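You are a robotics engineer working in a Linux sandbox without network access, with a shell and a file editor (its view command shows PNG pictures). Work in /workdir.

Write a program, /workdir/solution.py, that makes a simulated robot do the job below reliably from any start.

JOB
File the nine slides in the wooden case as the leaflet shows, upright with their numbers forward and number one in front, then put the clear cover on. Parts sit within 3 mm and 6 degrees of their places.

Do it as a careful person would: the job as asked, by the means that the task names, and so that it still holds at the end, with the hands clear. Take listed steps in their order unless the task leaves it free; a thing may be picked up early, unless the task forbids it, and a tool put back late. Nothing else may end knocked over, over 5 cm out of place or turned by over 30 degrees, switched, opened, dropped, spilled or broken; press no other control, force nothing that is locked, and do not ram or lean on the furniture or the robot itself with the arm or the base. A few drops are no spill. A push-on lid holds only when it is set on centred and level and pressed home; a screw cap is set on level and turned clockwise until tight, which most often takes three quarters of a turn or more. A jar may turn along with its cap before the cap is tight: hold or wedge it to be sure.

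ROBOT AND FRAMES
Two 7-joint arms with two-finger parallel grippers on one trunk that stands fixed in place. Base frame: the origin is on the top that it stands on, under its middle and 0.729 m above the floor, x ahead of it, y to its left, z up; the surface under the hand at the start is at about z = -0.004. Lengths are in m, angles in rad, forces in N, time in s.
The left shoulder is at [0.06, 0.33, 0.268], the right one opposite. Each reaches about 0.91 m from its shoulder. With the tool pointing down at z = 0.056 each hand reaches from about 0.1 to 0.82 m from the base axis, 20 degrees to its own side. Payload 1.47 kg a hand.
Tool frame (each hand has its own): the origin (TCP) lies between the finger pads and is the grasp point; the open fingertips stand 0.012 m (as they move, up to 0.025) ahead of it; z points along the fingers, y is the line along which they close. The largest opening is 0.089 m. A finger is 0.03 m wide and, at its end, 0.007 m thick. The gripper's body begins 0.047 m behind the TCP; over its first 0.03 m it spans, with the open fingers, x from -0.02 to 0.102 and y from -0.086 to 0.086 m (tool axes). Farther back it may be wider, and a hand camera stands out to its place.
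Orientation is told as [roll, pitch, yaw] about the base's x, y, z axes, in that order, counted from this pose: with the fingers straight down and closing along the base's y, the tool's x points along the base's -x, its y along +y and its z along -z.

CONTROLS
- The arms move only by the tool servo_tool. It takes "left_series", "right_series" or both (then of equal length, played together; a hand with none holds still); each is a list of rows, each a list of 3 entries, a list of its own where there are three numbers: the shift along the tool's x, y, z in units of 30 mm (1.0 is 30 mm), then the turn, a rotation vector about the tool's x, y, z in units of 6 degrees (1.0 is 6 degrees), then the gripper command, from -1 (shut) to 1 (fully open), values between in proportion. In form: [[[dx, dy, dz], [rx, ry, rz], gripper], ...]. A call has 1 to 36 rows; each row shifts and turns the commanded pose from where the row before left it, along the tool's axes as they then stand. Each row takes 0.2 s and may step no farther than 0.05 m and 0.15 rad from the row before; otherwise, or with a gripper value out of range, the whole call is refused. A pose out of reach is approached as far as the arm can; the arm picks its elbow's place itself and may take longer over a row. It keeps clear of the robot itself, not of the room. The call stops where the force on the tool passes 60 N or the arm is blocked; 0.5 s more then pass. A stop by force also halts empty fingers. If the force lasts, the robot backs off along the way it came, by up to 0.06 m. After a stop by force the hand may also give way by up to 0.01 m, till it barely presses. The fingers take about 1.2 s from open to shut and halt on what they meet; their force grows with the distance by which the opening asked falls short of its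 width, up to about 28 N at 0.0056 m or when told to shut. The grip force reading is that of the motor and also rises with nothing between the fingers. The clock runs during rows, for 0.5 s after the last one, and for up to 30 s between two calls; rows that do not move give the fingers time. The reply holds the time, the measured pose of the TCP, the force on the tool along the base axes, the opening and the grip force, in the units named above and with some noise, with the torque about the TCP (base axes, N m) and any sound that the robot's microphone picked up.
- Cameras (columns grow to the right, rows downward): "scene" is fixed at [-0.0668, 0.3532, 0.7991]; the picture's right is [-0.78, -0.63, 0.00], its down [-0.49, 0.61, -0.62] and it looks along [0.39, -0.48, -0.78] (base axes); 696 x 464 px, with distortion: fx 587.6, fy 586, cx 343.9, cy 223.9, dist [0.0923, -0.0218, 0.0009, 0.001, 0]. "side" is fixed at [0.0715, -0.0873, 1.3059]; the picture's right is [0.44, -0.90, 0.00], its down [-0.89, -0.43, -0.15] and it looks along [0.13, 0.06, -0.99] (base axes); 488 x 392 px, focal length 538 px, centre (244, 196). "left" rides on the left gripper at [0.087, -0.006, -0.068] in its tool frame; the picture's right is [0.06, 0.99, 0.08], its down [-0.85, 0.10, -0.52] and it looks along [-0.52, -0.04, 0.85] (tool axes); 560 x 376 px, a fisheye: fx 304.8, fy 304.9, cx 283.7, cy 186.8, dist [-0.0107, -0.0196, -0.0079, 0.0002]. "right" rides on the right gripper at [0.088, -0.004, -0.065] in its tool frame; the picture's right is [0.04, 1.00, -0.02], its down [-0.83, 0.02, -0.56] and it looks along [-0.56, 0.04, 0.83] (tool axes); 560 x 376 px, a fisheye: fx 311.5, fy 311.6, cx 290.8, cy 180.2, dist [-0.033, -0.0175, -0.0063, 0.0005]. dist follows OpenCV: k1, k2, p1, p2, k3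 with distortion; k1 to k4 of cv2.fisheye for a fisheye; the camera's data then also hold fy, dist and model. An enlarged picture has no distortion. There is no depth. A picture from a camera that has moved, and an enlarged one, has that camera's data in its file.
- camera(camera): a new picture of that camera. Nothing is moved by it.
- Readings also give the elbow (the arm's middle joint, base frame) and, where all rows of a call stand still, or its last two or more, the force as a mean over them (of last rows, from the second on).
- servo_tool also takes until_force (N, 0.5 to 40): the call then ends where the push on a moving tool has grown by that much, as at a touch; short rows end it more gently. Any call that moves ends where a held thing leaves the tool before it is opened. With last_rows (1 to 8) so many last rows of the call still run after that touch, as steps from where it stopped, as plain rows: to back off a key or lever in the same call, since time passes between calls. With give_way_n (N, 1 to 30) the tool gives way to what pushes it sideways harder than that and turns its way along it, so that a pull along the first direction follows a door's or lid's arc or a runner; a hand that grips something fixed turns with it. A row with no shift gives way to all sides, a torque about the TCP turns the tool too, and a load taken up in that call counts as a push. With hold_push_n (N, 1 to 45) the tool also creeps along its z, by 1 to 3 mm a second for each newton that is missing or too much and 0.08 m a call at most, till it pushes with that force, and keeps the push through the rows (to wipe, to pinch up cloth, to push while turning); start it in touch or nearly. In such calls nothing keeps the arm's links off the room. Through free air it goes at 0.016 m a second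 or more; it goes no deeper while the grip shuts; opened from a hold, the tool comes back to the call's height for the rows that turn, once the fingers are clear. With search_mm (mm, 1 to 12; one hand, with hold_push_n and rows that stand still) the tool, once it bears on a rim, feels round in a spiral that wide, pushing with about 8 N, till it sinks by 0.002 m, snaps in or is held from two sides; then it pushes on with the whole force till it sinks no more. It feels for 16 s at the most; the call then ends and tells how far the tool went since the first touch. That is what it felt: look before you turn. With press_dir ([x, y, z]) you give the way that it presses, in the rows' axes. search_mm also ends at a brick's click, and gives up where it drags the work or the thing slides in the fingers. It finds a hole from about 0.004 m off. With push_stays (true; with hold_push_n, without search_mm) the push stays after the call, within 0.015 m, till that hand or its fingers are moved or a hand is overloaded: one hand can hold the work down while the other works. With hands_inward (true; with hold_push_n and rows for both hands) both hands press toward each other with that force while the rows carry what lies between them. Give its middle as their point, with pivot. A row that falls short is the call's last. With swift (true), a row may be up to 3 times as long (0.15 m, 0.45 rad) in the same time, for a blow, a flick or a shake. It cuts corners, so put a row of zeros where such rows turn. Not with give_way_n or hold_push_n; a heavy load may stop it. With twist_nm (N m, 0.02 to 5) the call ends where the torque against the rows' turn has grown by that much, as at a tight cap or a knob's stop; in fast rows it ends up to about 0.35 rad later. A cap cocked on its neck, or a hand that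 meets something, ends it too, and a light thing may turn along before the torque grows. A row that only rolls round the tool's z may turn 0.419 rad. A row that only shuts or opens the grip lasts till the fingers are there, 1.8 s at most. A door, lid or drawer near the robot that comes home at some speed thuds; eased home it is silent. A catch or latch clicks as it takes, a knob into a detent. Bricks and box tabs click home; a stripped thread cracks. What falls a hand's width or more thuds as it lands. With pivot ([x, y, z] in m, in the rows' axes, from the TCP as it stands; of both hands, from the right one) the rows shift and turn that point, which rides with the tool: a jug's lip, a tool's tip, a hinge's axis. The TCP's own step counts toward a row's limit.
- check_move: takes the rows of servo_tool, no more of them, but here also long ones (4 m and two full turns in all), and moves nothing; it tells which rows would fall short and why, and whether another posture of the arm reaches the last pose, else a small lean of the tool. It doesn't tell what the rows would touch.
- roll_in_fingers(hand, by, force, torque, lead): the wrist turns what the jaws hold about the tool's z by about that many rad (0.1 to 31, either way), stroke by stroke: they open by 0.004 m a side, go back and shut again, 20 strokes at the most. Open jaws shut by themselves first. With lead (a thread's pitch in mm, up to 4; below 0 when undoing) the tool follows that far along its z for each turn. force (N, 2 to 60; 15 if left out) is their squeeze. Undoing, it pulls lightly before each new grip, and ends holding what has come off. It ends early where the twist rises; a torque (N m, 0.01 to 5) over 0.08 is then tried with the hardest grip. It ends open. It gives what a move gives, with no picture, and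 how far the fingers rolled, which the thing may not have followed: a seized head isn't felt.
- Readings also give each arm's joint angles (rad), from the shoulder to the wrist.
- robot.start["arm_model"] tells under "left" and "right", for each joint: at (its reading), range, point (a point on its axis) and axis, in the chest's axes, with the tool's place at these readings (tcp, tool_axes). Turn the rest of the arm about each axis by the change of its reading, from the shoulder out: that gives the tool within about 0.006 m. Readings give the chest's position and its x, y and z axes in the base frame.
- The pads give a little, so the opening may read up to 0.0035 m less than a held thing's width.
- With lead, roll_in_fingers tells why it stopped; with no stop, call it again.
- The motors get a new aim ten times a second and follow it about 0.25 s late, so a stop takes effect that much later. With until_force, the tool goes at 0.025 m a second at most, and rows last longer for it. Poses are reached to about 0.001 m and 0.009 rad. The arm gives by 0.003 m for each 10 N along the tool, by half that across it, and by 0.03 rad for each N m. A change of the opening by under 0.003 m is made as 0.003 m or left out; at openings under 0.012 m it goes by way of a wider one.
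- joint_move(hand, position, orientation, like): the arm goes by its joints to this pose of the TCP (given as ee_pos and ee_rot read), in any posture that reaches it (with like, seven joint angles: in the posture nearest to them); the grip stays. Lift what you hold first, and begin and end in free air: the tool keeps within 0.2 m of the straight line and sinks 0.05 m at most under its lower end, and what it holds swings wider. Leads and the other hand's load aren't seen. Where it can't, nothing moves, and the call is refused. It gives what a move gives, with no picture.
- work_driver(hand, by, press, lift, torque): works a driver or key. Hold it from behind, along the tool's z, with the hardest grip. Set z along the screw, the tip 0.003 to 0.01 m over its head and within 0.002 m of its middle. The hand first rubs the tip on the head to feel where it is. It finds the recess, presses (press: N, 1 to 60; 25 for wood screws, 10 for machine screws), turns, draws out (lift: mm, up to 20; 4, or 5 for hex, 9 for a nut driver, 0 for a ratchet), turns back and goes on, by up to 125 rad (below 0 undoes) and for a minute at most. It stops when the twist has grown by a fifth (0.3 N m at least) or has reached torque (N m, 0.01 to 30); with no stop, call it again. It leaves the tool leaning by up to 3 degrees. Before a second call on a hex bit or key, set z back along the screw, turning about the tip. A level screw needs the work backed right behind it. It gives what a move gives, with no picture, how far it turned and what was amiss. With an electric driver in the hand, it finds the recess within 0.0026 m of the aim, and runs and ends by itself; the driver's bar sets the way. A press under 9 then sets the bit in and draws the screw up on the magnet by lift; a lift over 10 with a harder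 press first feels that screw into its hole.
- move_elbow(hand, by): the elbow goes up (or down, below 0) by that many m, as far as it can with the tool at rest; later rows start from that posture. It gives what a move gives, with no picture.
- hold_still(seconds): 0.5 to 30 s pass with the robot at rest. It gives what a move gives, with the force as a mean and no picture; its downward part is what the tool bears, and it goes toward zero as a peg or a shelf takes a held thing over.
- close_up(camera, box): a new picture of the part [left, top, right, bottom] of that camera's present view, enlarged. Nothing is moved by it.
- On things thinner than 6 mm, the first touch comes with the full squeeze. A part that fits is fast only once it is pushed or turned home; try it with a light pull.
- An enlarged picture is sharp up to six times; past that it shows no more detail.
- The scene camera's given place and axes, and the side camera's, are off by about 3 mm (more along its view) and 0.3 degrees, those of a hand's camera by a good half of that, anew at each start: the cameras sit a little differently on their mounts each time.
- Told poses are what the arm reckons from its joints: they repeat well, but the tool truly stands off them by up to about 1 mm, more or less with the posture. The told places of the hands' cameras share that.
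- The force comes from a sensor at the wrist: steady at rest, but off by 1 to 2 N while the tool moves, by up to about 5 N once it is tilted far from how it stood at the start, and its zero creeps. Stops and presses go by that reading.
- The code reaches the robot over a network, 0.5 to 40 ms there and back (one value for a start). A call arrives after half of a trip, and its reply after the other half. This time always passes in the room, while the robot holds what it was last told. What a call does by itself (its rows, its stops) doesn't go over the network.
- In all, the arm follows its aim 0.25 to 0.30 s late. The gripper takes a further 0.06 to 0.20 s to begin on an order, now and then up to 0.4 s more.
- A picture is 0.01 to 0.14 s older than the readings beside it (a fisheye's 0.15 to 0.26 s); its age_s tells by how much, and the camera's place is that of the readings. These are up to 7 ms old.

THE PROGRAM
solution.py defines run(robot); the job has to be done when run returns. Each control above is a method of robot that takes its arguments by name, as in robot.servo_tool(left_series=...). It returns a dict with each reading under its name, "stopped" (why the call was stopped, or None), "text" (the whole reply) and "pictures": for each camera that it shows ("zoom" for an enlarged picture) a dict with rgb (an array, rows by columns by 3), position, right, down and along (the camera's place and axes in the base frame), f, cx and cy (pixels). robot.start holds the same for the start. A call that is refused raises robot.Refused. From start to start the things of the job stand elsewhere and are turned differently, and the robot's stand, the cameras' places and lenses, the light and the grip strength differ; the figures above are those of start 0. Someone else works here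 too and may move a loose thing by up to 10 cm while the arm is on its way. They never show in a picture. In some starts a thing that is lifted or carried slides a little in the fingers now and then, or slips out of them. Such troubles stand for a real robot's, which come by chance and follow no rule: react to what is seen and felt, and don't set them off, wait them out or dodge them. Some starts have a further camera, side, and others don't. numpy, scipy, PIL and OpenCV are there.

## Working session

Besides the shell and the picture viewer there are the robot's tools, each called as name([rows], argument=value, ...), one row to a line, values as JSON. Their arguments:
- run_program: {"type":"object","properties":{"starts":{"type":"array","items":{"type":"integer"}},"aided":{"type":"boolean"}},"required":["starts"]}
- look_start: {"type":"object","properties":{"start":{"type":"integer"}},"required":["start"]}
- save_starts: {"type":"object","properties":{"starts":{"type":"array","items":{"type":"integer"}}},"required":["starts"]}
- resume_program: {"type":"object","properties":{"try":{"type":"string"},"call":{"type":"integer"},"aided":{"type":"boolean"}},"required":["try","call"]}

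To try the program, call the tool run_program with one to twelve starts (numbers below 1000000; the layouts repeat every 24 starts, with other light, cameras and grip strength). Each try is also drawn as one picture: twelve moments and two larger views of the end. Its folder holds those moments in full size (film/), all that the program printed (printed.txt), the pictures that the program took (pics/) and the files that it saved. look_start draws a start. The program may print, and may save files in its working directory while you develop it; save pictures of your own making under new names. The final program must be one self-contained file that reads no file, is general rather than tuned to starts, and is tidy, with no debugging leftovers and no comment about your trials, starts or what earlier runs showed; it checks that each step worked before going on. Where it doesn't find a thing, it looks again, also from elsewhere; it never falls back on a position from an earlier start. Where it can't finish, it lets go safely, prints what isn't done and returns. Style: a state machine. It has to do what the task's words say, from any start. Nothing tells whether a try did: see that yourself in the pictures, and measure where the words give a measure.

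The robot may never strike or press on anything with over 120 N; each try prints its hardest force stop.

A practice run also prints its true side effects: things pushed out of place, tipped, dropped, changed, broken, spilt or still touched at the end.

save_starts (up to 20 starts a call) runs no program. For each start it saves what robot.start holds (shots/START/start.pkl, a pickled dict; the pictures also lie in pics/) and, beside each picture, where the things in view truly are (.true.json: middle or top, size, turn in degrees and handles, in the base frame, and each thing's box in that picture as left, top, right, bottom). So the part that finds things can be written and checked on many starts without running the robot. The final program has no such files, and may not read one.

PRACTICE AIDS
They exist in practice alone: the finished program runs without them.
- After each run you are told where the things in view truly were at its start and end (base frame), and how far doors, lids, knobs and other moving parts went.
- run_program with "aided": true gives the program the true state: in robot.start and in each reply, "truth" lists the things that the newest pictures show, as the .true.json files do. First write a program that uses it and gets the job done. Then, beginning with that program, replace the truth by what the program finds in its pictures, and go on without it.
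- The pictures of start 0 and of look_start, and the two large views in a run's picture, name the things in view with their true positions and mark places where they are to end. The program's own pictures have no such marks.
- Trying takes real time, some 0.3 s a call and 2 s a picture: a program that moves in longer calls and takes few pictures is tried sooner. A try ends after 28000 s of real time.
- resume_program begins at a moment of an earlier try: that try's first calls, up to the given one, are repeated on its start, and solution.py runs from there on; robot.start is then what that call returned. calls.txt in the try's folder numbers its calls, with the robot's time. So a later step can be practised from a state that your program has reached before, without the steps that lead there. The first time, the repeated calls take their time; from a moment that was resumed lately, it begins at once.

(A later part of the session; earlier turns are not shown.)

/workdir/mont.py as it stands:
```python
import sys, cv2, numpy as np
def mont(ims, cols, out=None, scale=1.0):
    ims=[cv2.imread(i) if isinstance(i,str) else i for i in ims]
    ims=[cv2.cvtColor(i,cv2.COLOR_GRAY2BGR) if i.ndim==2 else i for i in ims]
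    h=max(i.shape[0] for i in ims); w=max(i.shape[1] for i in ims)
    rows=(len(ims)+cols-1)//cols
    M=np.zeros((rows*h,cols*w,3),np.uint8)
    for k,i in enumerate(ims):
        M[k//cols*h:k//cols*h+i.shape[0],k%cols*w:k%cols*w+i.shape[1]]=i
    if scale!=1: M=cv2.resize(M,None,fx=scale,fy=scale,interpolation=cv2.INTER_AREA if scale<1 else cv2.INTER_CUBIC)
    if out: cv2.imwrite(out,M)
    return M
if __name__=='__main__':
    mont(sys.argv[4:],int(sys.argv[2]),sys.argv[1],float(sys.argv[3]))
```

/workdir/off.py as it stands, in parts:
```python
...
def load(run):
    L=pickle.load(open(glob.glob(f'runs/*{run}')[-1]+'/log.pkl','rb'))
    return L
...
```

```bash
cd /workdir && cat src/p4_things.py
```

```text
# ---------------------------------------------------------------- the things of the job
# Sizes are nominal; the common scale of the set is measured on the case.
# Case and cover: origin under the middle, x from the front to the back.
# Slide: origin in the middle, z up, the number on the face toward -x.

NUMBERS = range(1, 10)
PITCH, FLOOR, SHOULDER, RIM = 18 * MM, 11.4 * MM, 26 * MM, 35.3 * MM
CASE_BOX = vec(-99, -46, 0) * MM, vec(99, 46, 35.3) * MM
CASE_BODY = vec(-90.7, -35.7, 6) * MM, vec(90.7, 35.7, 26) * MM
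CASE_WALLS = [(vec(-86, 20.8, 0) * MM, vec(86, 31, 35.3) * MM), (vec(81.4, -31, 0) * MM, vec(86, 31, 35.3) * MM)]
PAPER = vec(81, 20) * MM
SLIDE = vec(1.5, 25, 25) * MM
WINDOW = vec(0, -17.5, -14.5) * MM, vec(0, 17.5, 8.5) * MM
LABEL_HEIGHT, LABEL_TYPE_SIZE = 16.3 * MM, 1.6
COVER_BOX = vec(-89, -34, 0) * MM, vec(89, 34, 43) * MM
KNOB = vec(-20, -8, 42.5) * MM, vec(20, 8, 53.8) * MM

# Frame colours relative to the case's paper. They only say which slide to read first.
FRAME_COLOURS = np.array([[1.05, 0.33, 0.33], [1.15, 1.03, 0.42], [0.33, 0.52, 0.92], [1.2, 1.2, 1.2],
                          [0.35, 0.7, 0.42], [1.2, 0.78, 0.35], [0.3, 0.3, 0.32], [1.15, 0.72, 0.84],
                          [0.35, 0.77, 0.83]])

# The digits 1 to 9 as printed on the case's floor: 28 rows of 24 dots, 0.25 mm each.
DOT = 0.25 * MM
GLYPHS = [np.unpackbits(np.frombuffer(bytes.fromhex(text), np.uint8)).reshape(28, 24).astype(np.float32) for text in (
    "00000000fc0003fc0007fc000ffc001f7c001c7c00107c00007c00007c00007c00007c00007c00007c00"
    "007c00007c00007c00007c00007c00007c00007c0000fe001ffff01ffff01ffff01fffe0000000000000",
    "00000001ff0007ff8007ffc00fefe01f83e01f03e00e01e00003e00003e00007e00007c0000fc0003f80"
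    "007f0000fe0001f80003f00007e0000fc0000f80001f80001ffff01ffff01ffff01fffe0000000000000",
    "00000000ff0003ffc007ffe00fffe00f83e00f01f00f01f00001f00001e00003e0003fc0007f00007f00"
    "007fc00007e00001f00001f00001f01f01f01f81f00fc3f00fffe007ffe003ff80007e00000000000000",
    "000000001f80001f80003f80003f80007f8000ff8000f78001e78003c78003c7800787800f07800f0780"
    "1e07801c07803c07c07ffff07ffff87ffff87ffff8000fc0000780000780000780000780000000000000",
    "0000000fffe00fffe00fffe00fffc00f80000f00000f00000f00000f00000fff801fffc01fffe01fcfe0"
    "0f03f00001f00001f00001f00001f00001f01f01f01f83e00fffe00fffc007ff8001fe00000000000000",
    "000000007f0001ff8003ffc003ffe007c3e00781c00f80000f80000f00000f0e001f3f801fffc01fffe0"
    "1fc3f01f81f01f01f00f00f00f00f00f81f00f81f007c3f007ffe003ffc001ff80007f00000000000000",
    "0000000000003fffe03fffe03fffe01fffe00003e00003c00007c0000f80000f00001f00001e00003e00"
    "007c00007c0000f80000f80000f80001f00001f00001f00003f00003e00003e00003e00003e000000000",
    "00000000000000fe0003ff8007ffc007e7e00f83f00f81f00f81f00f81f00f81f00783e007e7c003ff80"
    "01ff8007ffc00fc3e00f81f01f01f01f00f01f00f01f01f00f81f00fc3f007ffe003ffc000ff00000000",
    "000000000000007e0003ff8007ffc00fffc00fc7e00f83e01f81f01f01f01f01f01f01f01f81f00f83f0"
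    "0fe7f007fff003fff001f9f00001f00001f00001e00f03e00f83e00fffc007ff8003ff0001fe00000000",
)]


def slot_x(number):
    return (number - 5) * PITCH


def slot_pose(case, number):
    return case @ Pose([slot_x(number), 0, FLOOR + SLIDE[2]])


def case_walls(case):
    return [Box(case @ Pose(np.zeros(3), turn_z(side)), *wall) for side in (0, np.pi) for wall in CASE_WALLS]


def slide_box(pose, margin=0.0):
    return Box(pose, -SLIDE - margin, SLIDE + margin)


def floor_digit_outline(number):
    ink = cv2.GaussianBlur(cv2.resize(np.pad(GLYPHS[number - 1], 2), None, fx=4, fy=4), (0, 0), 2.5)
    contours, _ = cv2.findContours((ink > 0.45).astype(np.uint8), cv2.RETR_LIST, cv2.CHAIN_APPROX_NONE)
    column, row = np.vstack(contours)[::18, 0].T
    by_row, by_column = np.gradient(ink)
    flat = np.zeros(len(row))
    outward = unit(np.c_[by_row[row, column], by_column[row, column], flat])
    points = np.c_[slot_x(number) - 5.4 * MM + (63.5 - row) * DOT / 4, (55.5 - column) * DOT / 4, flat + FLOOR]
    return np.c_[points, np.cross(UP, outward), outward, flat + DARK]


def floor_outline():
    rows = [floor_digit_outline(number) for number in NUMBERS]
    for side in (-1, 1):
        x, y = side * PAPER
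        rows.append(edge(vec(-0.96 * x, y, FLOOR), vec(0.96 * x, y, FLOOR), vec(0, -side, 0), DARK, 3 * MM))
        rows.append(edge(vec(x, -0.9 * y, FLOOR), vec(x, 0.9 * y, FLOOR), vec(-side, 0, 0), WOOD, 3 * MM))
    return np.vstack(rows)


FLOOR_OUTLINE = floor_outline()


def case_outline(eye):
    rows = np.vstack([box_outline(*CASE_BODY, eye, WOOD, 3 * MM), FLOOR_OUTLINE])
    hidden = [wall.hides(rows[:, :3], eye) for wall in case_walls(Pose(np.zeros(3)))]
    return rows[~np.any(hidden, axis=0)]


def slide_outline(eye):
    rows = [box_outline(-SLIDE, SLIDE, eye, ANY, 1.5 * MM, radius=1.15 * MM)]
    if abs(unit(eye)[0]) > 0.2:
        face = vec(np.sign(eye[0]) * SLIDE[0], 0, 0)
        rows.append(box_outline(WINDOW[0] + face, WINDOW[1] + face, 100 * face, ANY, 2.5 * MM))
    return np.vstack(rows)


def knob_outline(eye):
    return box_outline(*KNOB, eye, DARK, 1.2 * MM, radius=1.5 * MM)


def frame_colour(pose, views):
    """The median colour of a slide's frame."""
    samples = []
    for view in views:
        face = np.sign(pose.local(view.eye)[0]) * SLIDE[0]
        points = pose.world(grid([face], vec(-20, -16, -12, 12, 16, 20) * MM, vec(13, 17, 21) * MM).reshape(-1, 3))
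        samples.append(view.colours(points)[view.sees(points)])
    samples = np.vstack(samples)
    return np.median(samples, axis=0) if len(samples) else np.full(3, 0.5)


def paper_colour(case, view):
    points = case.world(grid(np.linspace(-0.06, 0.06, 25), [-0.008, 0.008], [FLOOR]).reshape(-1, 3))
    return np.median(view.colours(points), axis=0)


def colour_gap(a, b):
    """How unlike two colours are, with little weight on brightness."""
    change = np.log(a + 0.15) - np.log(b + 0.15)
    return float(np.linalg.norm(change - 0.6 * change.mean()))


def read_label(pose, view):
    """How well each digit matches the label's place on the face that the view shows."""
    side, step = np.sign(pose.local(view.eye)[0]), DOT * LABEL_TYPE_SIZE
    points = grid([side * SLIDE[0]], side * np.arange(-17.5, 18) * step, LABEL_HEIGHT - np.arange(-19.5, 20) * step)
    patch = np.ascontiguousarray(view.colours(pose.world(points)).mean(-1).T)
    if patch[8:-8, 8:-8].std() < 0.06 * patch.mean():
        return np.zeros(9)
    return np.array([cv2.matchTemplate(-patch, cv2.GaussianBlur(glyph, (0, 0), 0.9), cv2.TM_CCOEFF_NORMED).max()
                     for glyph in GLYPHS])


# ---------------------------------------------------------------- finding things

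class Plan:
    """A level grid on which views are laid out and searched."""

    def __init__(self, centre, half, step):
        self.step = step
        self.xs, self.ys = (np.arange(c - h, c + h, step) for c, h in zip(centre, half))

    def points(self, z):
        return grid(self.xs, self.ys, [z])

    def picture(self, view, z):
        points = self.points(z)
        seen = cv2.resize(view.sees(points[::4, ::4]).astype(np.float32), points.shape[1::-1])
        return view.colours(points), (seen > 0.99).astype(np.float32)

    def mean(self, image, yaw, *rectangles):
        """Weighted means of the image over rectangles (x, y, half x, half y, weight) turned by yaw."""
        extent = int(max(np.hypot(abs(x) + a, abs(y) + b) for x, y, a, b, _ in rectangles) / self.step) + 1
        span = np.arange(-extent, extent + 1) * self.step
        local, kernel = grid(span, span, [0]) @ turn_z(yaw), 0
        for x, y, a, b, weight in rectangles:
            inside = np.clip((vec(a, b) - np.abs(local[..., :2] - [x, y])) / self.step + 0.5, 0, 1).prod(-1)
            kernel = kernel + weight * inside / inside.sum()
        return cv2.filter2D(image.astype(np.float32), -1, kernel.astype(np.float32), borderType=cv2.BORDER_CONSTANT)

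    def best(self, score_at, yaws, count, apart, z):
        """The places and yaws with the highest scores."""
        top, top_yaw = np.full((len(self.xs), len(self.ys)), -np.inf), np.zeros((len(self.xs), len(self.ys)))
        for yaw in yaws:
            score = score_at(yaw)
            top, top_yaw = np.maximum(top, score), np.where(score > top, yaw, top_yaw)
        rows, columns = np.nonzero(top == ndimage.maximum_filter(top, 1 + 2 * int(apart / self.step)))
        order = np.argsort(-top[rows, columns])[:count]
        return [(vec(self.xs[i], self.ys[j], z), top_yaw[i, j]) for i, j in zip(rows[order], columns[order])]


def edge_map(picture, seen):
    """A function that gives, for a direction, how clearly each cell lies on an edge across it."""
    brightness = 0.5 + picture.mean(-1, keepdims=True)
    along_x, along_y = (slope * 2 / brightness for slope in np.gradient(picture, axis=(0, 1)))
    xx, xy, yy = (along_x ** 2).sum(-1), (along_x * along_y).sum(-1), (along_y ** 2).sum(-1)

    def across(yaw):
        c, s = np.cos(yaw), np.sin(yaw)
        power = np.maximum(c * c * xx + 2 * c * s * xy + s * s * yy, 0)
        return seen * power / (power + 4 * np.maximum(xx + yy - power, 0) + 0.09 ** 2)
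    return across


def distinct(fits, apart):
    kept = []
    for fit in sorted(fits, key=lambda fit: -fit.support):
        if all(np.linalg.norm(fit.pose.p - other.pose.p) > apart for other in kept):
            kept.append(fit)
    return kept


def case_candidates(view, centre):
    """Places where a ring of wood surrounds a pale floor and stands on a dark plinth."""
    plan = Plan(centre, (0.26, 0.42), 2 * MM)
    picture, seen = plan.picture(view, 0.02)
    wood = np.clip((picture[..., 0] - picture[..., 2]) / (picture.sum(-1) + 0.1), -0.1, 0.25) * seen
    light = np.log(picture.mean(-1) + 0.1) * seen

    def score_at(yaw):
        sides = [plan.mean(wood, yaw, (0, y * 0.028, 0.08, 0.004, 2), (0, 0, 0.07, 0.012, -1),
                           (0, y * 0.04, 0.08, 0.003, -1))
                 + 0.15 * plan.mean(light, yaw, (0, 0, 0.07, 0.012, 1), (0, y * 0.039, 0.085, 0.003, -1))
                 for y in (-1, 1)]
        return np.minimum(*sides) + 0.5 * sum(sides)
    return [Pose(p, turn_z(yaw), 0.97) for p, yaw in plan.best(score_at, np.radians(np.arange(0, 180, 3)), 3, 0.03, 0)]


def digit_support(fit):
    """How much of the floor's digits was found; this tells the case's front from its back."""
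    weights = np.concatenate([np.zeros(1)] + [t.weight[(t.kinds == DARK) & (np.abs(t.points[:, 1]) < 5 * MM)]
                                              for t in fit.traces])
    return float(weights.mean())


def fit_case(guess, views, blocks=()):
    """The case near a rough guess, whichever way round it stands."""
    fits = []
    for half_turn in (0, np.pi):
        for scale in (0.95, 1, 1.05):
            start = guess @ Pose(np.zeros(3), turn_z(half_turn), scale)
            fits.append(Fit(start, case_outline, views, [0.009, 0.005, 0, 0, 0, 0.05, 0.03], blocks))
    return max(fits, key=lambda fit: fit.support)


def find_standing_slides(views, centre, half, level, scale):
    """Upright slides: a top edge and two sides that show in all views alike."""
    plan, (thick, wide, high) = Plan(centre, (half, half), 1 * MM), SLIDE * scale
    tops, posts, seen_by = [], 0, 0
    for view in views:
        picture, seen = plan.picture(view, level + 2 * high - 0.4 * MM)
        tops.append(edge_map(picture, seen))
        seen_by = seen_by + seen
        beside = unit(np.cross(UP, plan.points(0) - view.eye)) * MM
        for z in np.linspace(0.5, 1.8, 5) * high + level:
            a, b = view.colours(plan.points(z) + beside), view.colours(plan.points(z) - beside)
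            power = ((a - b) ** 2).sum(-1) / (0.5 + a.mean(-1)) ** 2
            posts = posts + seen * power / (power + 0.09 ** 2) / 5
    posts = ndimage.maximum_filter(posts, 3)

    def score_at(yaw):
        score = plan.mean(posts, yaw, (0, wide, MM, MM, 0.4), (0, -wide, MM, MM, 0.4))
        facing = [(plan.points(0) - view.eye) @ turn_z(yaw)[:, 0] > 0 for view in views]
        edges = [top(yaw) for top in tops]
        for side in (-1, 1):
            image, x = sum(e * (f == (side > 0)) for e, f in zip(edges, facing)), side * thick
            score = score + plan.mean(image, yaw, (x, 0, 0.7 * MM, 0.9 * wide, 1),
                                      (x, 1.35 * wide, 0.7 * MM, 0.2 * wide, -0.3),
                                      (x, -1.35 * wide, 0.7 * MM, 0.2 * wide, -0.3))
        return score / np.maximum(seen_by, 2.4)
    guesses = plan.best(score_at, np.radians(np.arange(-90, 90, 4)), 24, 6 * MM, level + high)
    fits = [Fit(Pose(p, turn_z(yaw), scale), slide_outline, views, [0.002, 0.005, 0.002, 0, 0.02, 0.06, 0], reach=0.004)
            for p, yaw in guesses]
    return distinct([fit for fit in fits if len(fit.traces) > 1], 12 * MM)


def find_cover(views, centre, half, level, scale):
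    """The clear cover, by its dark knob."""
    plan = Plan(centre, (half, half), 1.5 * MM)
    laid = [plan.picture(view, level + KNOB[1][2] * scale) for view in views]
    light = np.log(np.max([picture.max(-1) * seen for picture, seen in laid], axis=0) + 0.1)
    light[sum(seen for _, seen in laid) < 2] = np.median(light)
    x, y, _ = KNOB[1] * scale

    def score_at(yaw):
        sides = [(0, y + 0.005, x, 0.003), (0, -y - 0.005, x, 0.003), (x + 0.005, 0, 0.003, y), (-x - 0.005, 0, 0.003, y)]
        return np.min([plan.mean(light, yaw, (0, 0, x - MM, y - MM, -1), (*side, 1)) for side in sides], axis=0)
    guesses = plan.best(score_at, np.radians(np.arange(-90, 90, 7.5)), 5, 0.015, level)
    fits = [Fit(Pose(p, turn_z(yaw), scale), knob_outline, views, [0.004, 0.003, 0.005, 0, 0, 0.12, 0]) for p, yaw in guesses]
    return max(fits, key=lambda fit: fit.support * (len(fit.traces) > 1))


def calibrate_camera(case, fits, with_scale):
    """The case's pose and the error of the camera's mount that explain the fits from all sides."""
    traces = [fit.traces[0] for fit in fits]
    free = vec(1, 1, 1, 0, 0, 1, with_scale)

    def residuals(x):
        pose, mount, wobble = case.nudged(x[:7] * free), np.r_[x[7:13], 0], x[13:].reshape(-1, 3)
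        errors = [(t.moves(pose, t.view.told.nudged(mount).shifted(w)) - t.found) * np.sqrt(t.weight) / (0.5 * MM)
                  for t, w in zip(traces, wobble)]
        return np.concatenate([*errors, x[:7] / 0.1, x[7:10] / (2 * MM), x[10:13] / 0.003, x[13:] / (0.2 * MM)])
    x = least_squares(residuals, np.zeros(13 + 3 * len(traces)), x_scale=MM, max_nfev=15).x
    return case.nudged(x[:7] * free), Pose(np.zeros(3)).nudged(np.r_[x[7:13], 0]), np.abs(x[13:]).max()
```

```bash
cd /workdir && cat src/p5_arm.py devhooks.py collect2.py off.py
```

```text
# ---------------------------------------------------------------- arms

class Trouble(Exception):
    """A step did not work."""


class Link:
    """The robot and its newest readings."""

    def __init__(self, robot):
        self.robot, self.readings, self.at_rest = robot, robot.start, True

    def call(self, control, **arguments):
        try:
            reply = getattr(self.robot, control)(**arguments)
        except self.robot.Refused as refusal:
            raise Trouble(f"{control} was refused: {refusal}")
        if "left_ee_pos" in reply:
            self.readings, self.at_rest = reply, control == "hold_still"
        return reply

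    def rest(self):
        """Pictures lag behind the readings, so the arms must have stood for a moment."""
        if not self.at_rest:
            self.call("hold_still", seconds=0.5)


class Arm:
    FULL_OPENING = 0.0888
    SIGHT = 0.34          # angle from the tool's z to the middle of the camera's free field

    def __init__(self, link, name):
        self.link, self.name = link, name
        self.side = 1 if name == "left" else -1
        start = link.robot.start
        self.model = {key: np.array(value, float) for key, value in start["arm_model"][name].items()}
        self.chest = Pose(start["chest position"], np.array(start["chest axes"], float).T)
        self.shoulder = self.chest.world(self.model["point"][0])
        self.opening = self.FULL_OPENING
        picture = link.call("camera", camera=name)["pictures"][name]
        self.lens = Lens(picture)
        self.mount = self.pose.inverse() @ camera_pose(picture)
        self.correction = Pose(np.zeros(3))
        self.home = Pose([0.44, 0.32 * self.side, 0.42], tool_axes(self.side * np.pi / 2))

    def read(self, key):
        return np.array(self.link.readings[f"{self.name}_{key}"], float)

    @property
    def pose(self):
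        return Pose(self.read("ee_pos"), Rotation.from_euler("xyz", self.read("ee_rot")).as_matrix() @ TOOL_DOWN)

    @property
    def joints(self):
        return self.read("joint angles")

    @property
    def width(self):
        return float(self.read("grip_width"))

    @property
    def force(self):
        return self.read("wrist_force")

    @property
    def parked(self):
        return np.linalg.norm(self.pose.p - self.home.p) < 0.03

    # kinematics

    def azimuth(self, point):
        return np.arctan2(point[1] - self.shoulder[1], point[0] - self.shoulder[0])

    def forward(self, joints):
        """The tool's pose, and a point and the axis of each joint."""
        frame, points, axes = self.chest, [], []
        for point, axis, change in zip(self.model["point"], self.model["axis"], joints - self.model["at"]):
            points.append(frame.world(point))
            axes.append(frame.R @ axis)
            R = turn(unit(axis) * change)
            frame = frame @ Pose(point - R @ point, R)
        return frame @ Pose(self.model["tcp"], self.model["tool_axes"].T), np.array(points), np.array(axes)

    def lean(self, joints):
        """How far the elbow stands beside the upright plane through shoulder and wrist."""
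        points = self.forward(joints)[1]
        return unit(np.cross(UP, points[4] - self.shoulder)) @ (points[3] - self.shoulder)

    def solve(self, goal):
        """Joint angles that reach the pose with the elbow high, or None."""
        low, high = self.model["range"].T + [[0.06], [-0.06]]
        high[3] += 0.03
        low[3] = 0.62
        azimuth = self.azimuth(goal.world([0, 0, -0.2]))
        twist = wrap(self.side * (yaw_and_lean(goal.R)[0] - azimuth) - np.pi)
        for q7 in (twist, -np.sign(twist) * 2.9):
            q = np.clip([-self.side * azimuth, -0.2, 0, 2.2, 0, 1.1, q7], low, high)
            for step in range(40):
                tool, points, axes = self.forward(q)
                beside = unit(np.cross(UP, points[4] - self.shoulder))
                pull = 0.3 if step < 20 else 0.0
                elbow = np.cross(axes, points[3] - points) @ beside * (np.arange(7) < 3)
                jacobian = np.vstack([np.cross(axes, tool.p - points).T, 0.3 * axes.T, pull * elbow])
                error = np.r_[goal.p - tool.p, 0.3 * cv2.Rodrigues(goal.R @ tool.R.T)[0].ravel(),
                              -pull * beside @ (points[3] - self.shoulder)]
                if np.abs(error[:6]).max() < 1 * MM and abs(error[6]) < 3 * MM:
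                    break
                free = np.ones(7)
                for _ in range(2):
                    part = jacobian * free
                    change = part.T @ np.linalg.solve(part @ part.T + 1e-4 * np.eye(7), error)
                    free = ~(((q <= low) & (change < 0)) | ((q >= high) & (change > 0)))
                q = np.clip(q + change * min(1, 0.5 / (np.abs(change).max() + 1e-9)), low, high)
            else:
                continue
            if abs(self.lean(q)) < 0.16:
                return q
        return None

    # motion

    def servo(self, steps, **options):
        """Plays steps given in the tool's own frame. Returns why the robot stopped, if it did."""
        grip = float(np.clip(2 * self.opening / self.FULL_OPENING - 1, -1, 1))
        rows = [[(step.p / 0.03).tolist(), (rotvec_of(step.R) / np.radians(6)).tolist(), grip] for step in steps]
        for first in range(0, len(rows), 36):
            reply = self.link.call("servo_tool", **{f"{self.name}_series": rows[first:first + 36]}, **options)
            if reply["stopped"]:
                return reply["stopped"]
        return None

    def glide(self, *goals, stride=0.035, **options):
        """Goes through the poses in straight lines."""
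        steps, last = [], self.pose
        for goal in goals:
            start, spin = last, rotvec_of(goal.R @ last.R.T)
            count = int(max(np.linalg.norm(goal.p - start.p) / stride, np.linalg.norm(spin) / 0.14)) + 1
            for t in np.arange(1, count + 1) / count:
                pose = Pose(start.p + t * (goal.p - start.p), turn(t * spin) @ start.R)
                steps.append(last.inverse() @ pose)
                last = pose
        return self.servo(steps, **options)

    def shift(self, shift, **options):
        return self.glide(self.pose.shifted(shift), **options)

    def set_opening(self, opening):
        self.opening = opening
        self.servo([Pose(np.zeros(3))] * 2)

    def swing(self, goal, joints):
        angles = Rotation.from_matrix(goal.R @ TOOL_DOWN).as_euler("xyz")
        return self.link.call("joint_move", hand=self.name, position=goal.p.tolist(),
                              orientation=angles.tolist(), like=joints.tolist())["stopped"]

    def travel(self, goal, height, middle):
        """Goes to the pose, no lower than height on the way. Long turns of the wrist are made
        by the joints and near the middle of the work, which keeps elbow and camera off the room."""
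        joints = self.solve(goal)
        if joints is None:
            raise Trouble(f"the {self.name} hand cannot reach {goal.p.round(3)}")
        start, end = (pose.at_height(max(height, pose.p[2])) for pose in (self.pose, goal))
        path = [start]
        twist = joints[6] - self.joints[6]
        if abs(twist) > 1.2 or abs(self.lean(self.joints)) > 0.09:
            for point in sorted(np.linspace(start.p, end.p, 9), key=lambda p: np.linalg.norm((p - middle)[:2])):
                point = vec(min(point[0], middle[0] + 0.03), point[1], point[2])
                before, after = (Pose(point, turn_z(self.azimuth(point) - self.azimuth(pose.p)) @ pose.R)
                                 for pose in (start, end))
                posture = self.solve(after)
                if posture is None or abs(posture[6] - joints[6]) > 1.2:
                    after = Pose(point, end.R)
                    posture = self.solve(after)
                if posture is not None and abs(posture[6] - joints[6]) <= 1.2:
                    stopped = self.glide(start, before) or self.swing(after, posture)
                    if stopped:
                        return stopped
                    path = []
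                    break
        return self.glide(*path, end, goal)

    def park(self):
        if self.parked:
            return
        self.glide(self.pose.at_height(max(0.34, self.pose.p[2])), stride=0.045)
        self.swing(self.home, self.solve(self.home))

    # seeing

    def viewpoint(self, eye, target, yaw):
        """The tool pose of this yaw whose camera is at eye and sees target clear of the fingers."""
        way = turn_z(yaw).T @ (target - eye)
        R = tool_axes(yaw, self.SIGHT - np.arctan2(way[0], -way[2]))
        return Pose(eye - R @ self.mount.p, R)

    def look(self, points=None):
        """A picture from the hand's camera, enlarged to the points if any are given."""
        self.link.rest()
        if points is None:
            picture = self.link.call("camera", camera=self.name)["pictures"][self.name]
        else:
            pixels = self.lens.pixels((self.pose @ self.mount @ self.correction).local(points))
            low = np.clip(pixels.min(0) - 6, 0, self.lens.size - 40)
            high = np.clip(pixels.max(0) + 6, low + 40, self.lens.size)
            box = [int(v) for v in (*low, *high)]
            picture = self.link.call("close_up", camera=self.name, box=box)["pictures"]["zoom"]
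        return View(picture, self.correction, finger_boxes(self.pose, self.width, 2.5 * MM))



# ======== development hooks ========
import pickle as _pickle, time as _time, io as _io
np.set_printoptions(suppress=True, linewidth=220, precision=4)
DEV = {'log': [], 'tag': '', 'truth': {}, 'text': [], 'n': 0, 'arms': {}}
def note(*a):
    s = _io.StringIO(); print(*a, file=s); DEV['text'].append('[%d] ' % DEV['n'] + s.getvalue())
_call = Link.call
def _logged_call(self, control, **kw):
    DEV['n'] += 1
    try:
        r = _call(self, control, **kw)
    except Trouble as e:
        note('REFUSED', e); raise
    for t in r.get('truth') or []: DEV['truth'][t['name']] = dict(t, n=DEV['n'])
    if r.get('stopped'): note('   stopped:', control, r['stopped'])
    for line in r['text'].split('\n'):
        if any(w in line.lower() for w in ('sound', 'heard', 'thud', 'click', 'short', 'slid')): note('   text:', line)
    if control in ('camera', 'close_up'):
        h = kw['camera']; pic = r['pictures']['zoom' if control == 'close_up' else h]
        rec = {k: v for k, v in pic.items() if k != 'rgb'}
        rec['jpg'] = cv2.imencode('.jpg', pic['rgb'][..., ::-1], [cv2.IMWRITE_JPEG_QUALITY, 98, cv2.IMWRITE_JPEG_SAMPLING_FACTOR, cv2.IMWRITE_JPEG_SAMPLING_FACTOR_444])[1]
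        arm = DEV['arms'].get(h)
        DEV['log'].append(dict(n=DEV['n'], tag=DEV['tag'], hand=h, pic=rec, truth=dict(DEV['truth']),
                               corr=(arm.correction.p, arm.correction.R) if arm else None,
                               read={k: v for k, v in self.readings.items() if k.startswith(('left_', 'right_', 'clock'))}))
    return r
Link.call = _logged_call
_arm_init = Arm.__init__
def _init(self, link, name):
    _arm_init(self, link, name); DEV['arms'][name] = self
Arm.__init__ = _init
def dev_start(robot):
    DEV.update(log=[], tag='', truth={t['name']: dict(t, n=0) for t in robot.start.get('truth') or []}, text=[], n=0, arms={})
def dev_save():
    _pickle.dump(DEV['log'], open('log.pkl', 'wb')); open('notes.txt', 'w').write(''.join(DEV['text']))
def corners(lo,hi): return np.array([[a,b,c] for a in (lo[0],hi[0]) for b in (lo[1],hi[1]) for c in (lo[2],hi[2])])
def run(robot):
    dev_start(robot)
    try: collect(robot)
    finally: dev_save()
def collect(robot):
    link=Link(robot); L,R=Arm(link,'left'),Arm(link,'right'); T=DEV['truth']
    t=T['wooden slide case']; C=Pose([*t['centre'][:2],t['foot_top_z'][0]],turn_z(np.radians(t['yaw']+90))); c=C.p
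    CB=C.world(corners([-.1,-.048,0],[.1,.048,.036]))
    def go(a,g,tag,h=0.13):
        DEV['tag']=tag
        try: s=a.travel(g,h,c)
        except Trouble as e: note(tag,e); return False
        b=a.pose; note(tag,a.name,g.p.round(3),'err',((b.p-g.p)*1e3).round(1),(rotvec_of(b.R@g.R.T)*1e3).round(),a.joints.round(2),'lean %.3f'%a.lean(a.joints),s,link.readings['clock']); return True
    R.park(); L.park()
    go(L,L.viewpoint(vec(0.26,-0.02,0.45),vec(0.29,-0.02,0),0),'over'); L.look(); DEV['tag']='overcase'; L.look(CB)
    for a in (L,R):
        s=a.side
        g=c+[0,0.135 if s>0 else -0.185,0.03]; G=g+corners([-.12,-.12,0],[.12,.12,0])
        y=np.clip(g[1]-s*0.04,-0.09,0.09)
        for eye,yaw in [(vec(g[0]-0.16,y,0.36),0),(vec(g[0]+0.01,g[1],0.38),1.57),(vec(g[0]+0.16,g[1]-s*0.08,0.36),3.14)]:
            if go(a,a.viewpoint(eye,g,s*yaw),'survey'): a.look(G)
        y0=wrap(2*C.yaw)/2
        for yaw,z,dx in [(4.5,0.11,0),(3.14,0.14,-0.02),(1.57,0.11,0),(0,0.14,0.02)]:
            if go(a,Pose(c+[dx,0,z],tool_axes(y0+s*yaw)),'cal',0.1): a.look(CB)
            if DETAIL and yaw in (1.57,4.5):
                DEV['tag']='detail'
                for x in (-0.066,-0.022,0.022,0.066): a.look(C.world(corners([x-.028,-.028,.02],[x+.028,.028,.02])))
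        if DETAIL:
            rng=np.random.default_rng(0); go(a,Pose(c+[0,0,0.11],tool_axes(y0+s*1.57)),'jitter',0.1)
            for k in range(12):
                d=rng.normal(size=3)*(0.0005 if k<8 else 0.003)*(k not in(0,3)); p=a.pose; a.shift(d); a.look(CB)
                note('jit',(d*1e3).round(2),((a.pose.p-p.p)*1e3).round(1),(rotvec_of(a.pose.R@p.R.T)*1e3).round(),a.joints)
        a.opening=0.03
        for n in list(T):
            if not n.endswith('lecture slide') or (T[n]['centre'][1]-c[1])*s<0: continue
            t=T[n]; S=Pose(t['centre'],turn_z(wrap(2*np.radians(t['yaw']+90))/2))
            for off in (-0.055,0.055,0):
                if go(a,Pose(S.world([off,0,0.065]),tool_axes(S.yaw+s*np.pi/2)),'slide:'+n.split()[0],0.09): a.look(S.world(corners([-.008,-.03,-.028],[.008,.03,.028])))
        if s<0:
            t=T['clear slide cover']; S=Pose(t['centre'],turn_z(wrap(2*np.radians(t['yaw']+90))/2)); a.opening=0.05
            if go(a,Pose(S.world([0,0,0.075]),tool_axes(S.yaw)),'cover',0.1): a.look(S.world(corners([-.025,-.02,.01],[.025,.02,.028]))); a.look()
        a.opening=0.0888; a.park()
import pickle,glob,sys,time
from mont import mont
for f in sorted(glob.glob('src/p*.py')): exec(compile(open(f).read(),f,'exec'))
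np.set_printoptions(suppress=True,linewidth=200,precision=2)
def load(run):
    L=pickle.load(open(glob.glob(f'runs/*{run}')[-1]+'/log.pkl','rb'))
    return L
def view(l,corr=None):
    p=dict(l['pic']); p['rgb']=cv2.imdecode(p['jpg'],1)[...,::-1]; h=l['hand']; r=l['read']
    if h not in('left','right'): return View(p)
    tool=Pose(r[h+'_ee_pos'],Rotation.from_euler('xyz',r[h+'_ee_rot']).as_matrix()@TOOL_DOWN)
    v=View(p,corr or (Pose(*l['corr']) if l['corr'] else Pose(np.zeros(3))),finger_boxes(tool,r[h+'_grip_width'],2.5*MM)); v.tool=tool; v.bgr=p['rgb'][...,::-1].copy(); v.l=l; v.width=r[h+'_grip_width']
    return v
def true_case(l):
    t=l['truth']['wooden slide case']; s=t['size'][1]/0.198
    return Pose([*t['centre'][:2],(t['foot_top_z'][0]+t['centre'][2]-0.018*s+t['foot_top_z'][1]-0.036*s)/3],turn_z(np.radians(t['yaw']+90)),s)
def draw(fit,k=1):
    out=[]
    for t in fit.traces:
        im=cv2.resize(t.view.bgr,None,fx=k,fy=k,interpolation=cv2.INTER_CUBIC)
        u=(t.view.project(fit.pose.world(t.points))+0.5)*k-0.5
        for p,w in zip(u,t.weight): cv2.circle(im,(int(p[0]*16),int(p[1]*16)),20,(0,int(255*w),int(255*(1-w))),-1,cv2.LINE_AA,4)
        out.append(im)
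    return out
```

View /workdir/start0/pics/000_scene.png

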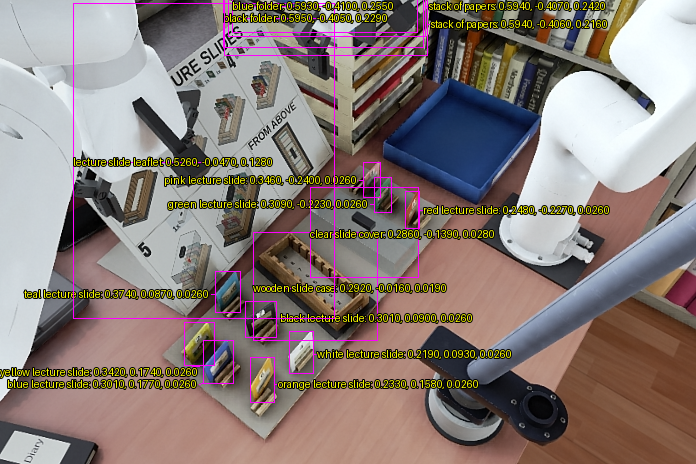

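```bash
cd /workdir && cat t1.py mont.py; ls runs v | head -80; cat runs/007_start70/notes.txt | head -40; python3 -c "
import json
for t in json.load(open('shots/0/pics/000_scene.true.json')) if True else []: print(t)
" | head -30
```

```text
exec(open('off.py').read())
N='red yellow blue white green orange black pink teal'.split()
def true_slide(l,n):
    t=l['truth'][n+' lecture slide']; return Pose(t['centre'],turn_z(np.radians(t['yaw']+90)))
for run,s in [('007_start70',1.0),('007_start36',0.929)]:
    L=load(run); C=true_case(L[0]); tag=lambda t,h=None:[view(l) for l in L if l['tag']==t and h in(None,l['hand'])]
    t=time.time(); cs=case_candidates(tag('over')[0],vec(0.3,0)); print([(C.local(c.p)*1e3,round(np.degrees(c.yaw-C.yaw))) for c in cs],time.time()-t)
    t=time.time(); f=fit_case(cs[0],tag('overcase')); print(C.local(f.pose.p)*1e3,np.degrees(f.pose.yaw-C.yaw),f.pose.scale,f.support,digit_support(f),time.time()-t)
    for h in('left','right'):
        t=time.time(); F=[Fit(C,case_outline,[v],[.005,.005,.005,0,0,.02,0]) for v in tag('cal',h)+tag('overcase',h)]
        c,corr,wob=calibrate_camera(C,F,h=='left'); print(h,[(round(f.support,2),round(digit_support(f),2)) for f in F],c.p*1e3,c.scale,corr.p*1e3,wob*1e3,time.time()-t)
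        V=[view(v.l,corr) for v in tag('survey',h)]; g=C.p+[0,0.135 if h=='left' else -0.185,0]; t=time.time()
        S=find_standing_slides(V,g,0.15,c.p[2],s); print(time.time()-t); paper=paper_colour(c,tag('cal',h)[1])
        for f in S[:9]:
            n=min(N,key=lambda n:np.linalg.norm(true_slide(L[0],n).p-f.pose.p)); print('  ',n,true_slide(L[0],n).local(f.pose.p)*1e3,round(f.support,2),np.array(f.supports),frame_colour(f.pose,V)/paper)
        t=time.time(); f=find_cover(V,g,0.15,c.p[2],s); print('cover',f.pose.p*1e3,np.degrees(f.pose.yaw),f.support,time.time()-t)
    for n in N:
        V=tag('slide:'+n); S=true_slide(L[0],n); S.scale=s; f=Fit(S,slide_outline,V,[.003,.003,.003,0,.02,.04,0]); R=[read_label(f.pose,v) for v in V[:2]]
        print(n,[(int(r.argmax()+1),np.sort(r)[:-3:-1]) for r in R],end='; ')
import sys, cv2, numpy as np
def mont(ims, cols, out=None, scale=1.0):
    ims=[cv2.imread(i) if isinstance(i,str) else i for i in ims]
    ims=[cv2.cvtColor(i,cv2.COLOR_GRAY2BGR) if i.ndim==2 else i for i in ims]
    h=max(i.shape[0] for i in ims); w=max(i.shape[1] for i in ims)
    rows=(len(ims)+cols-1)//cols
    M=np.zeros((rows*h,cols*w,3),np.uint8)
    for k,i in enumerate(ims):
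        M[k//cols*h:k//cols*h+i.shape[0],k%cols*w:k%cols*w+i.shape[1]]=i
    if scale!=1: M=cv2.resize(M,None,fx=scale,fy=scale,interpolation=cv2.INTER_AREA if scale<1 else cv2.INTER_CUBIC)
    if out: cv2.imwrite(out,M)
    return M
if __name__=='__main__':
    mont(sys.argv[4:],int(sys.argv[2]),sys.argv[1],float(sys.argv[3]))
runs:
003_start0
004_start12
005_start22
006_start45
006_start46
007_start36
007_start70

v:
a.png
b.png
[7] over left [ 0.326 -0.017  0.363] err [-0.8 -0.5  1.4] [-4. -1. -1.] [ 0.51  0.02  0.3   1.61  0.19  1.7  -2.33] lean 0.002 None 9.4
[11] survey left [0.217 0.046 0.304] err [-0.6 -0.   0.2] [2. 4. 0.] [ 0.6  -0.63  0.4   2.35  0.15  1.32 -2.23] lean -0.094 None 12.2
[16] survey left [0.29  0.143 0.289] err [ 0.7 -0.2  0. ] [-4.  0. -6.] [ 0.64 -0.81 -0.13  2.59  0.22  1.18 -1.11] lean 0.046 None 17.7
[21] survey left [0.349 0.    0.304] err [0.3 0.4 0.1] [-2.  1. -3.] [ 0.74 -0.08  0.06  1.9   0.09  1.4   0.78] lean -0.001 None 24.6
[26] cal left [ 0.283 -0.052  0.108] err [-0.1 -0.7 -0.8] [4. 4. 2.] [ 0.93  0.09  0.11  2.31 -0.01  0.75  2.43] lean 0.003 None 31.3
[35] cal left [ 0.263 -0.052  0.138] err [-0.8  0.2 -0.4] [-3. -2. -1.] [ 1.04 -0.    0.04  2.33 -0.    0.82  1.1 ] lean 0.000 None 36.7
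[40] cal left [ 0.283 -0.052  0.108] err [0.4 0.4 0.5] [ 3.  4. -0.] [ 0.91  0.09  0.13  2.31 -0.02  0.75 -0.5 ] lean 0.003 None 42.4
[49] cal left [ 0.303 -0.052  0.138] err [0.5 0.6 0.9] [ 0.  0. -1.] [ 0.93  0.06  0.08  2.24 -0.01  0.84 -2.12] lean 0.001 None 48.1
[54] jitter left [ 0.283 -0.052  0.108] err [ 0.2 -0.2  0.5] [-2.  2. -2.] [ 0.98  0.09  0.06  2.31 -0.    0.74 -0.51] lean 0.001 None 53.8
[57] jit [ 0. -0.  0.] [ 0.   0.  -0.1] [ 2.  0. -0.] [ 0.984  0.089  0.058  2.311 -0.005  0.742 -0.511]
[60] jit [ 0.05 -0.27  0.18] [ 0.   0.  -0.1] [0. 0. 0.] [ 0.984  0.089  0.058  2.311 -0.005  0.742 -0.511]
[63] jit [ 0.65  0.47 -0.35] [0.7 0.7 0. ] [0. 0. 0.] [ 0.983  0.087  0.056  2.313 -0.005  0.742 -0.513]
[66] jit [-0. -0.  0.] [0. 0. 0.] [0. 0. 0.] [ 0.983  0.087  0.056  2.313 -0.005  0.742 -0.513]
[69] jit [-1.16 -0.11 -0.62] [-1.7 -0.3 -1. ] [0. 0. 0.] [ 0.984  0.087  0.058  2.316 -0.005  0.738 -0.51 ]
[72] jit [-0.37 -0.27 -0.16] [ 0.   0.  -0.1] [0. 0. 0.] [ 0.984  0.087  0.058  2.316 -0.005  0.738 -0.51 ]
[75] jit [ 0.21  0.52 -0.06] [0. 0. 0.] [0. 0. 0.] [ 0.984  0.087  0.058  2.316 -0.005  0.738 -0.51 ]
[78] jit [ 0.68 -0.33  0.18] [0. 0. 0.] [0. 0. 0.] [ 0.984  0.087  0.058  2.316 -0.005  0.738 -0.51 ]
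[81] jit [ 2.71  0.28 -2.23] [ 2.9  0.6 -2. ] [0. 0. 0.] [ 0.981  0.094  0.056  2.314 -0.005  0.733 -0.515]
[84] jit [-2.77 -1.37  0.66] [-2.6 -1.9  1.1] [0. 0. 0.] [ 0.984  0.094  0.059  2.313 -0.005  0.737 -0.508]
[87] jit [-3.03 -0.63 -0.48] [-2.9 -0.3 -1.2] [0. 0. 0.] [ 0.988  0.093  0.063  2.316 -0.005  0.733 -0.503]
[90] jit [1.62 0.64 1.07] [1.7 0.4 1.2] [0. 0. 0.] [ 0.986  0.093  0.061  2.314 -0.005  0.737 -0.506]
[91] slide:yellow left [0.3   0.044 0.088] err [0.2 0.8 0.1] [-2. -0.  6.] [ 0.88 -0.08 -0.01  2.58  0.    0.64 -0.68] lean 0.000 None 77.3
[94] slide:yellow left [0.41  0.046 0.088] err [0.3 0.1 0.8] [-2. -0.  4.] [ 0.87  0.16 -0.19  2.3   0.05  0.69 -0.9 ] lean -0.008 None 80.1
[97] slide:yellow left [0.355 0.045 0.088] err [-0.3 -0.6  0.1] [ 7. -6. -5.] [ 0.92  0.04 -0.15  2.44 -0.    0.66 -0.78] lean -0.002 None 82.4
[100] slide:blue left [0.23  0.127 0.088] err [-0.3 -0.   0. ] [2. 2. 4.] [ 0.93 -0.47 -0.06  2.93 -0.04  0.68 -0.64] lean 0.009 None 85.4
[103] slide:blue left [0.34  0.129 0.088] err [0.1 0.2 0. ] [-3. -2.  2.] [ 0.83 -0.17 -0.22  2.68 -0.06  0.63 -0.89] lean 0.011 None 88.2
[106] slide:blue left [0.285 0.128 0.088] err [ 0.1 -0.3 -0.2] [-4. -2. -3.] [ 0.86 -0.32 -0.14  2.82 -0.07  0.64 -0.78] lean 0.013 None 90.5
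[109] slide:white left [0.299 0.127 0.088] err [ 0.1  0.5 -0.3] [ 2.  7. -3.] [ 0.85 -0.27 -0.16  2.77 -0.07  0.64 -0.81] lean 0.013 None 92.7
[112] slide:white left [0.409 0.129 0.088] err [0.3 0.4 0.5] [-4.  2.  4.] [ 0.78  0.02 -0.26  2.47  0.01  0.65 -1.04] lean -0.001 None 95.6
[115] slide:white left [0.354 0.128 0.088] err [-0.2  0.5 -0.4] [ 3. -4. -0.] [ 0.81 -0.13 -0.21  2.64 -0.05  0.63 -0.91] lean 0.008 None 98.0
[118] slide:orange left [0.174 0.034 0.088] err [-0.2 -0.4  0.2] [4. 3. 0.] [ 1.12 -0.26  0.09  2.76  0.04  0.64 -0.43] lean -0.007 None 101.2
[121] slide:orange left [0.284 0.03  0.088] err [ 0.2  0.2 -0.5] [-2. -2. -2.] [ 0.98 -0.07 -0.05  2.58 -0.    0.63 -0.68] lean 0.001 None 103.9
[124] slide:orange left [0.229 0.032 0.088] err [-0.2 -0.7  0.8] [ 2. -0. -2.] [ 1.03 -0.17  0.03  2.68  0.01  0.64 -0.56] lean -0.001 None 106.3
[127] slide:black left [0.16  0.126 0.088] err [-0.3 -0.2 -0.9] [-3. -5.  2.] [ 1.09 -0.67  0.04  3.06  0.04  0.75 -0.46] lean -0.009 None 109.0
[130] slide:black left [0.27  0.128 0.088] err [ 0.4  0.3 -0.1] [4. 2. 2.] [ 0.9  -0.36 -0.14  2.85 -0.08  0.65 -0.73] lean 0.016 None 111.8
[133] slide:black left [0.215 0.127 0.088] err [0.1 0.2 0.5] [4. 0. 2.] [ 0.96 -0.52 -0.05  2.96 -0.04  0.7  -0.61] lean 0.007 None 114.2
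[136] slide:teal left [0.23  0.043 0.088] err [-0.3 -0.8  0.3] [-2. -6. -0.] [ 1.01 -0.2   0.03  2.71  0.    0.63 -0.52] lean -0.002 None 116.8
[139] slide:teal left [0.34  0.045 0.088] err [-0.2  0.  -0.8] [-7.  5. -0.] [ 0.89  0.01 -0.1   2.49  0.01  0.64 -0.78] lean -0.000 None 119.5
[142] slide:teal left [0.285 0.044 0.088] err [-0.1  0.  -0.2] [ 2. -2. -1.] [ 0.94 -0.1  -0.03  2.61 -0.01  0.63 -0.64] lean 0.001 None 121.9
[147] survey right [ 0.214 -0.093  0.301] err [-0.7 -0.1 -0.2] [ 2.  1. -3.] [ 0.66 -0.78  0.29  2.47  0.12  1.36 -2.28] lean 0.095 None 129.9
time_s
things
```

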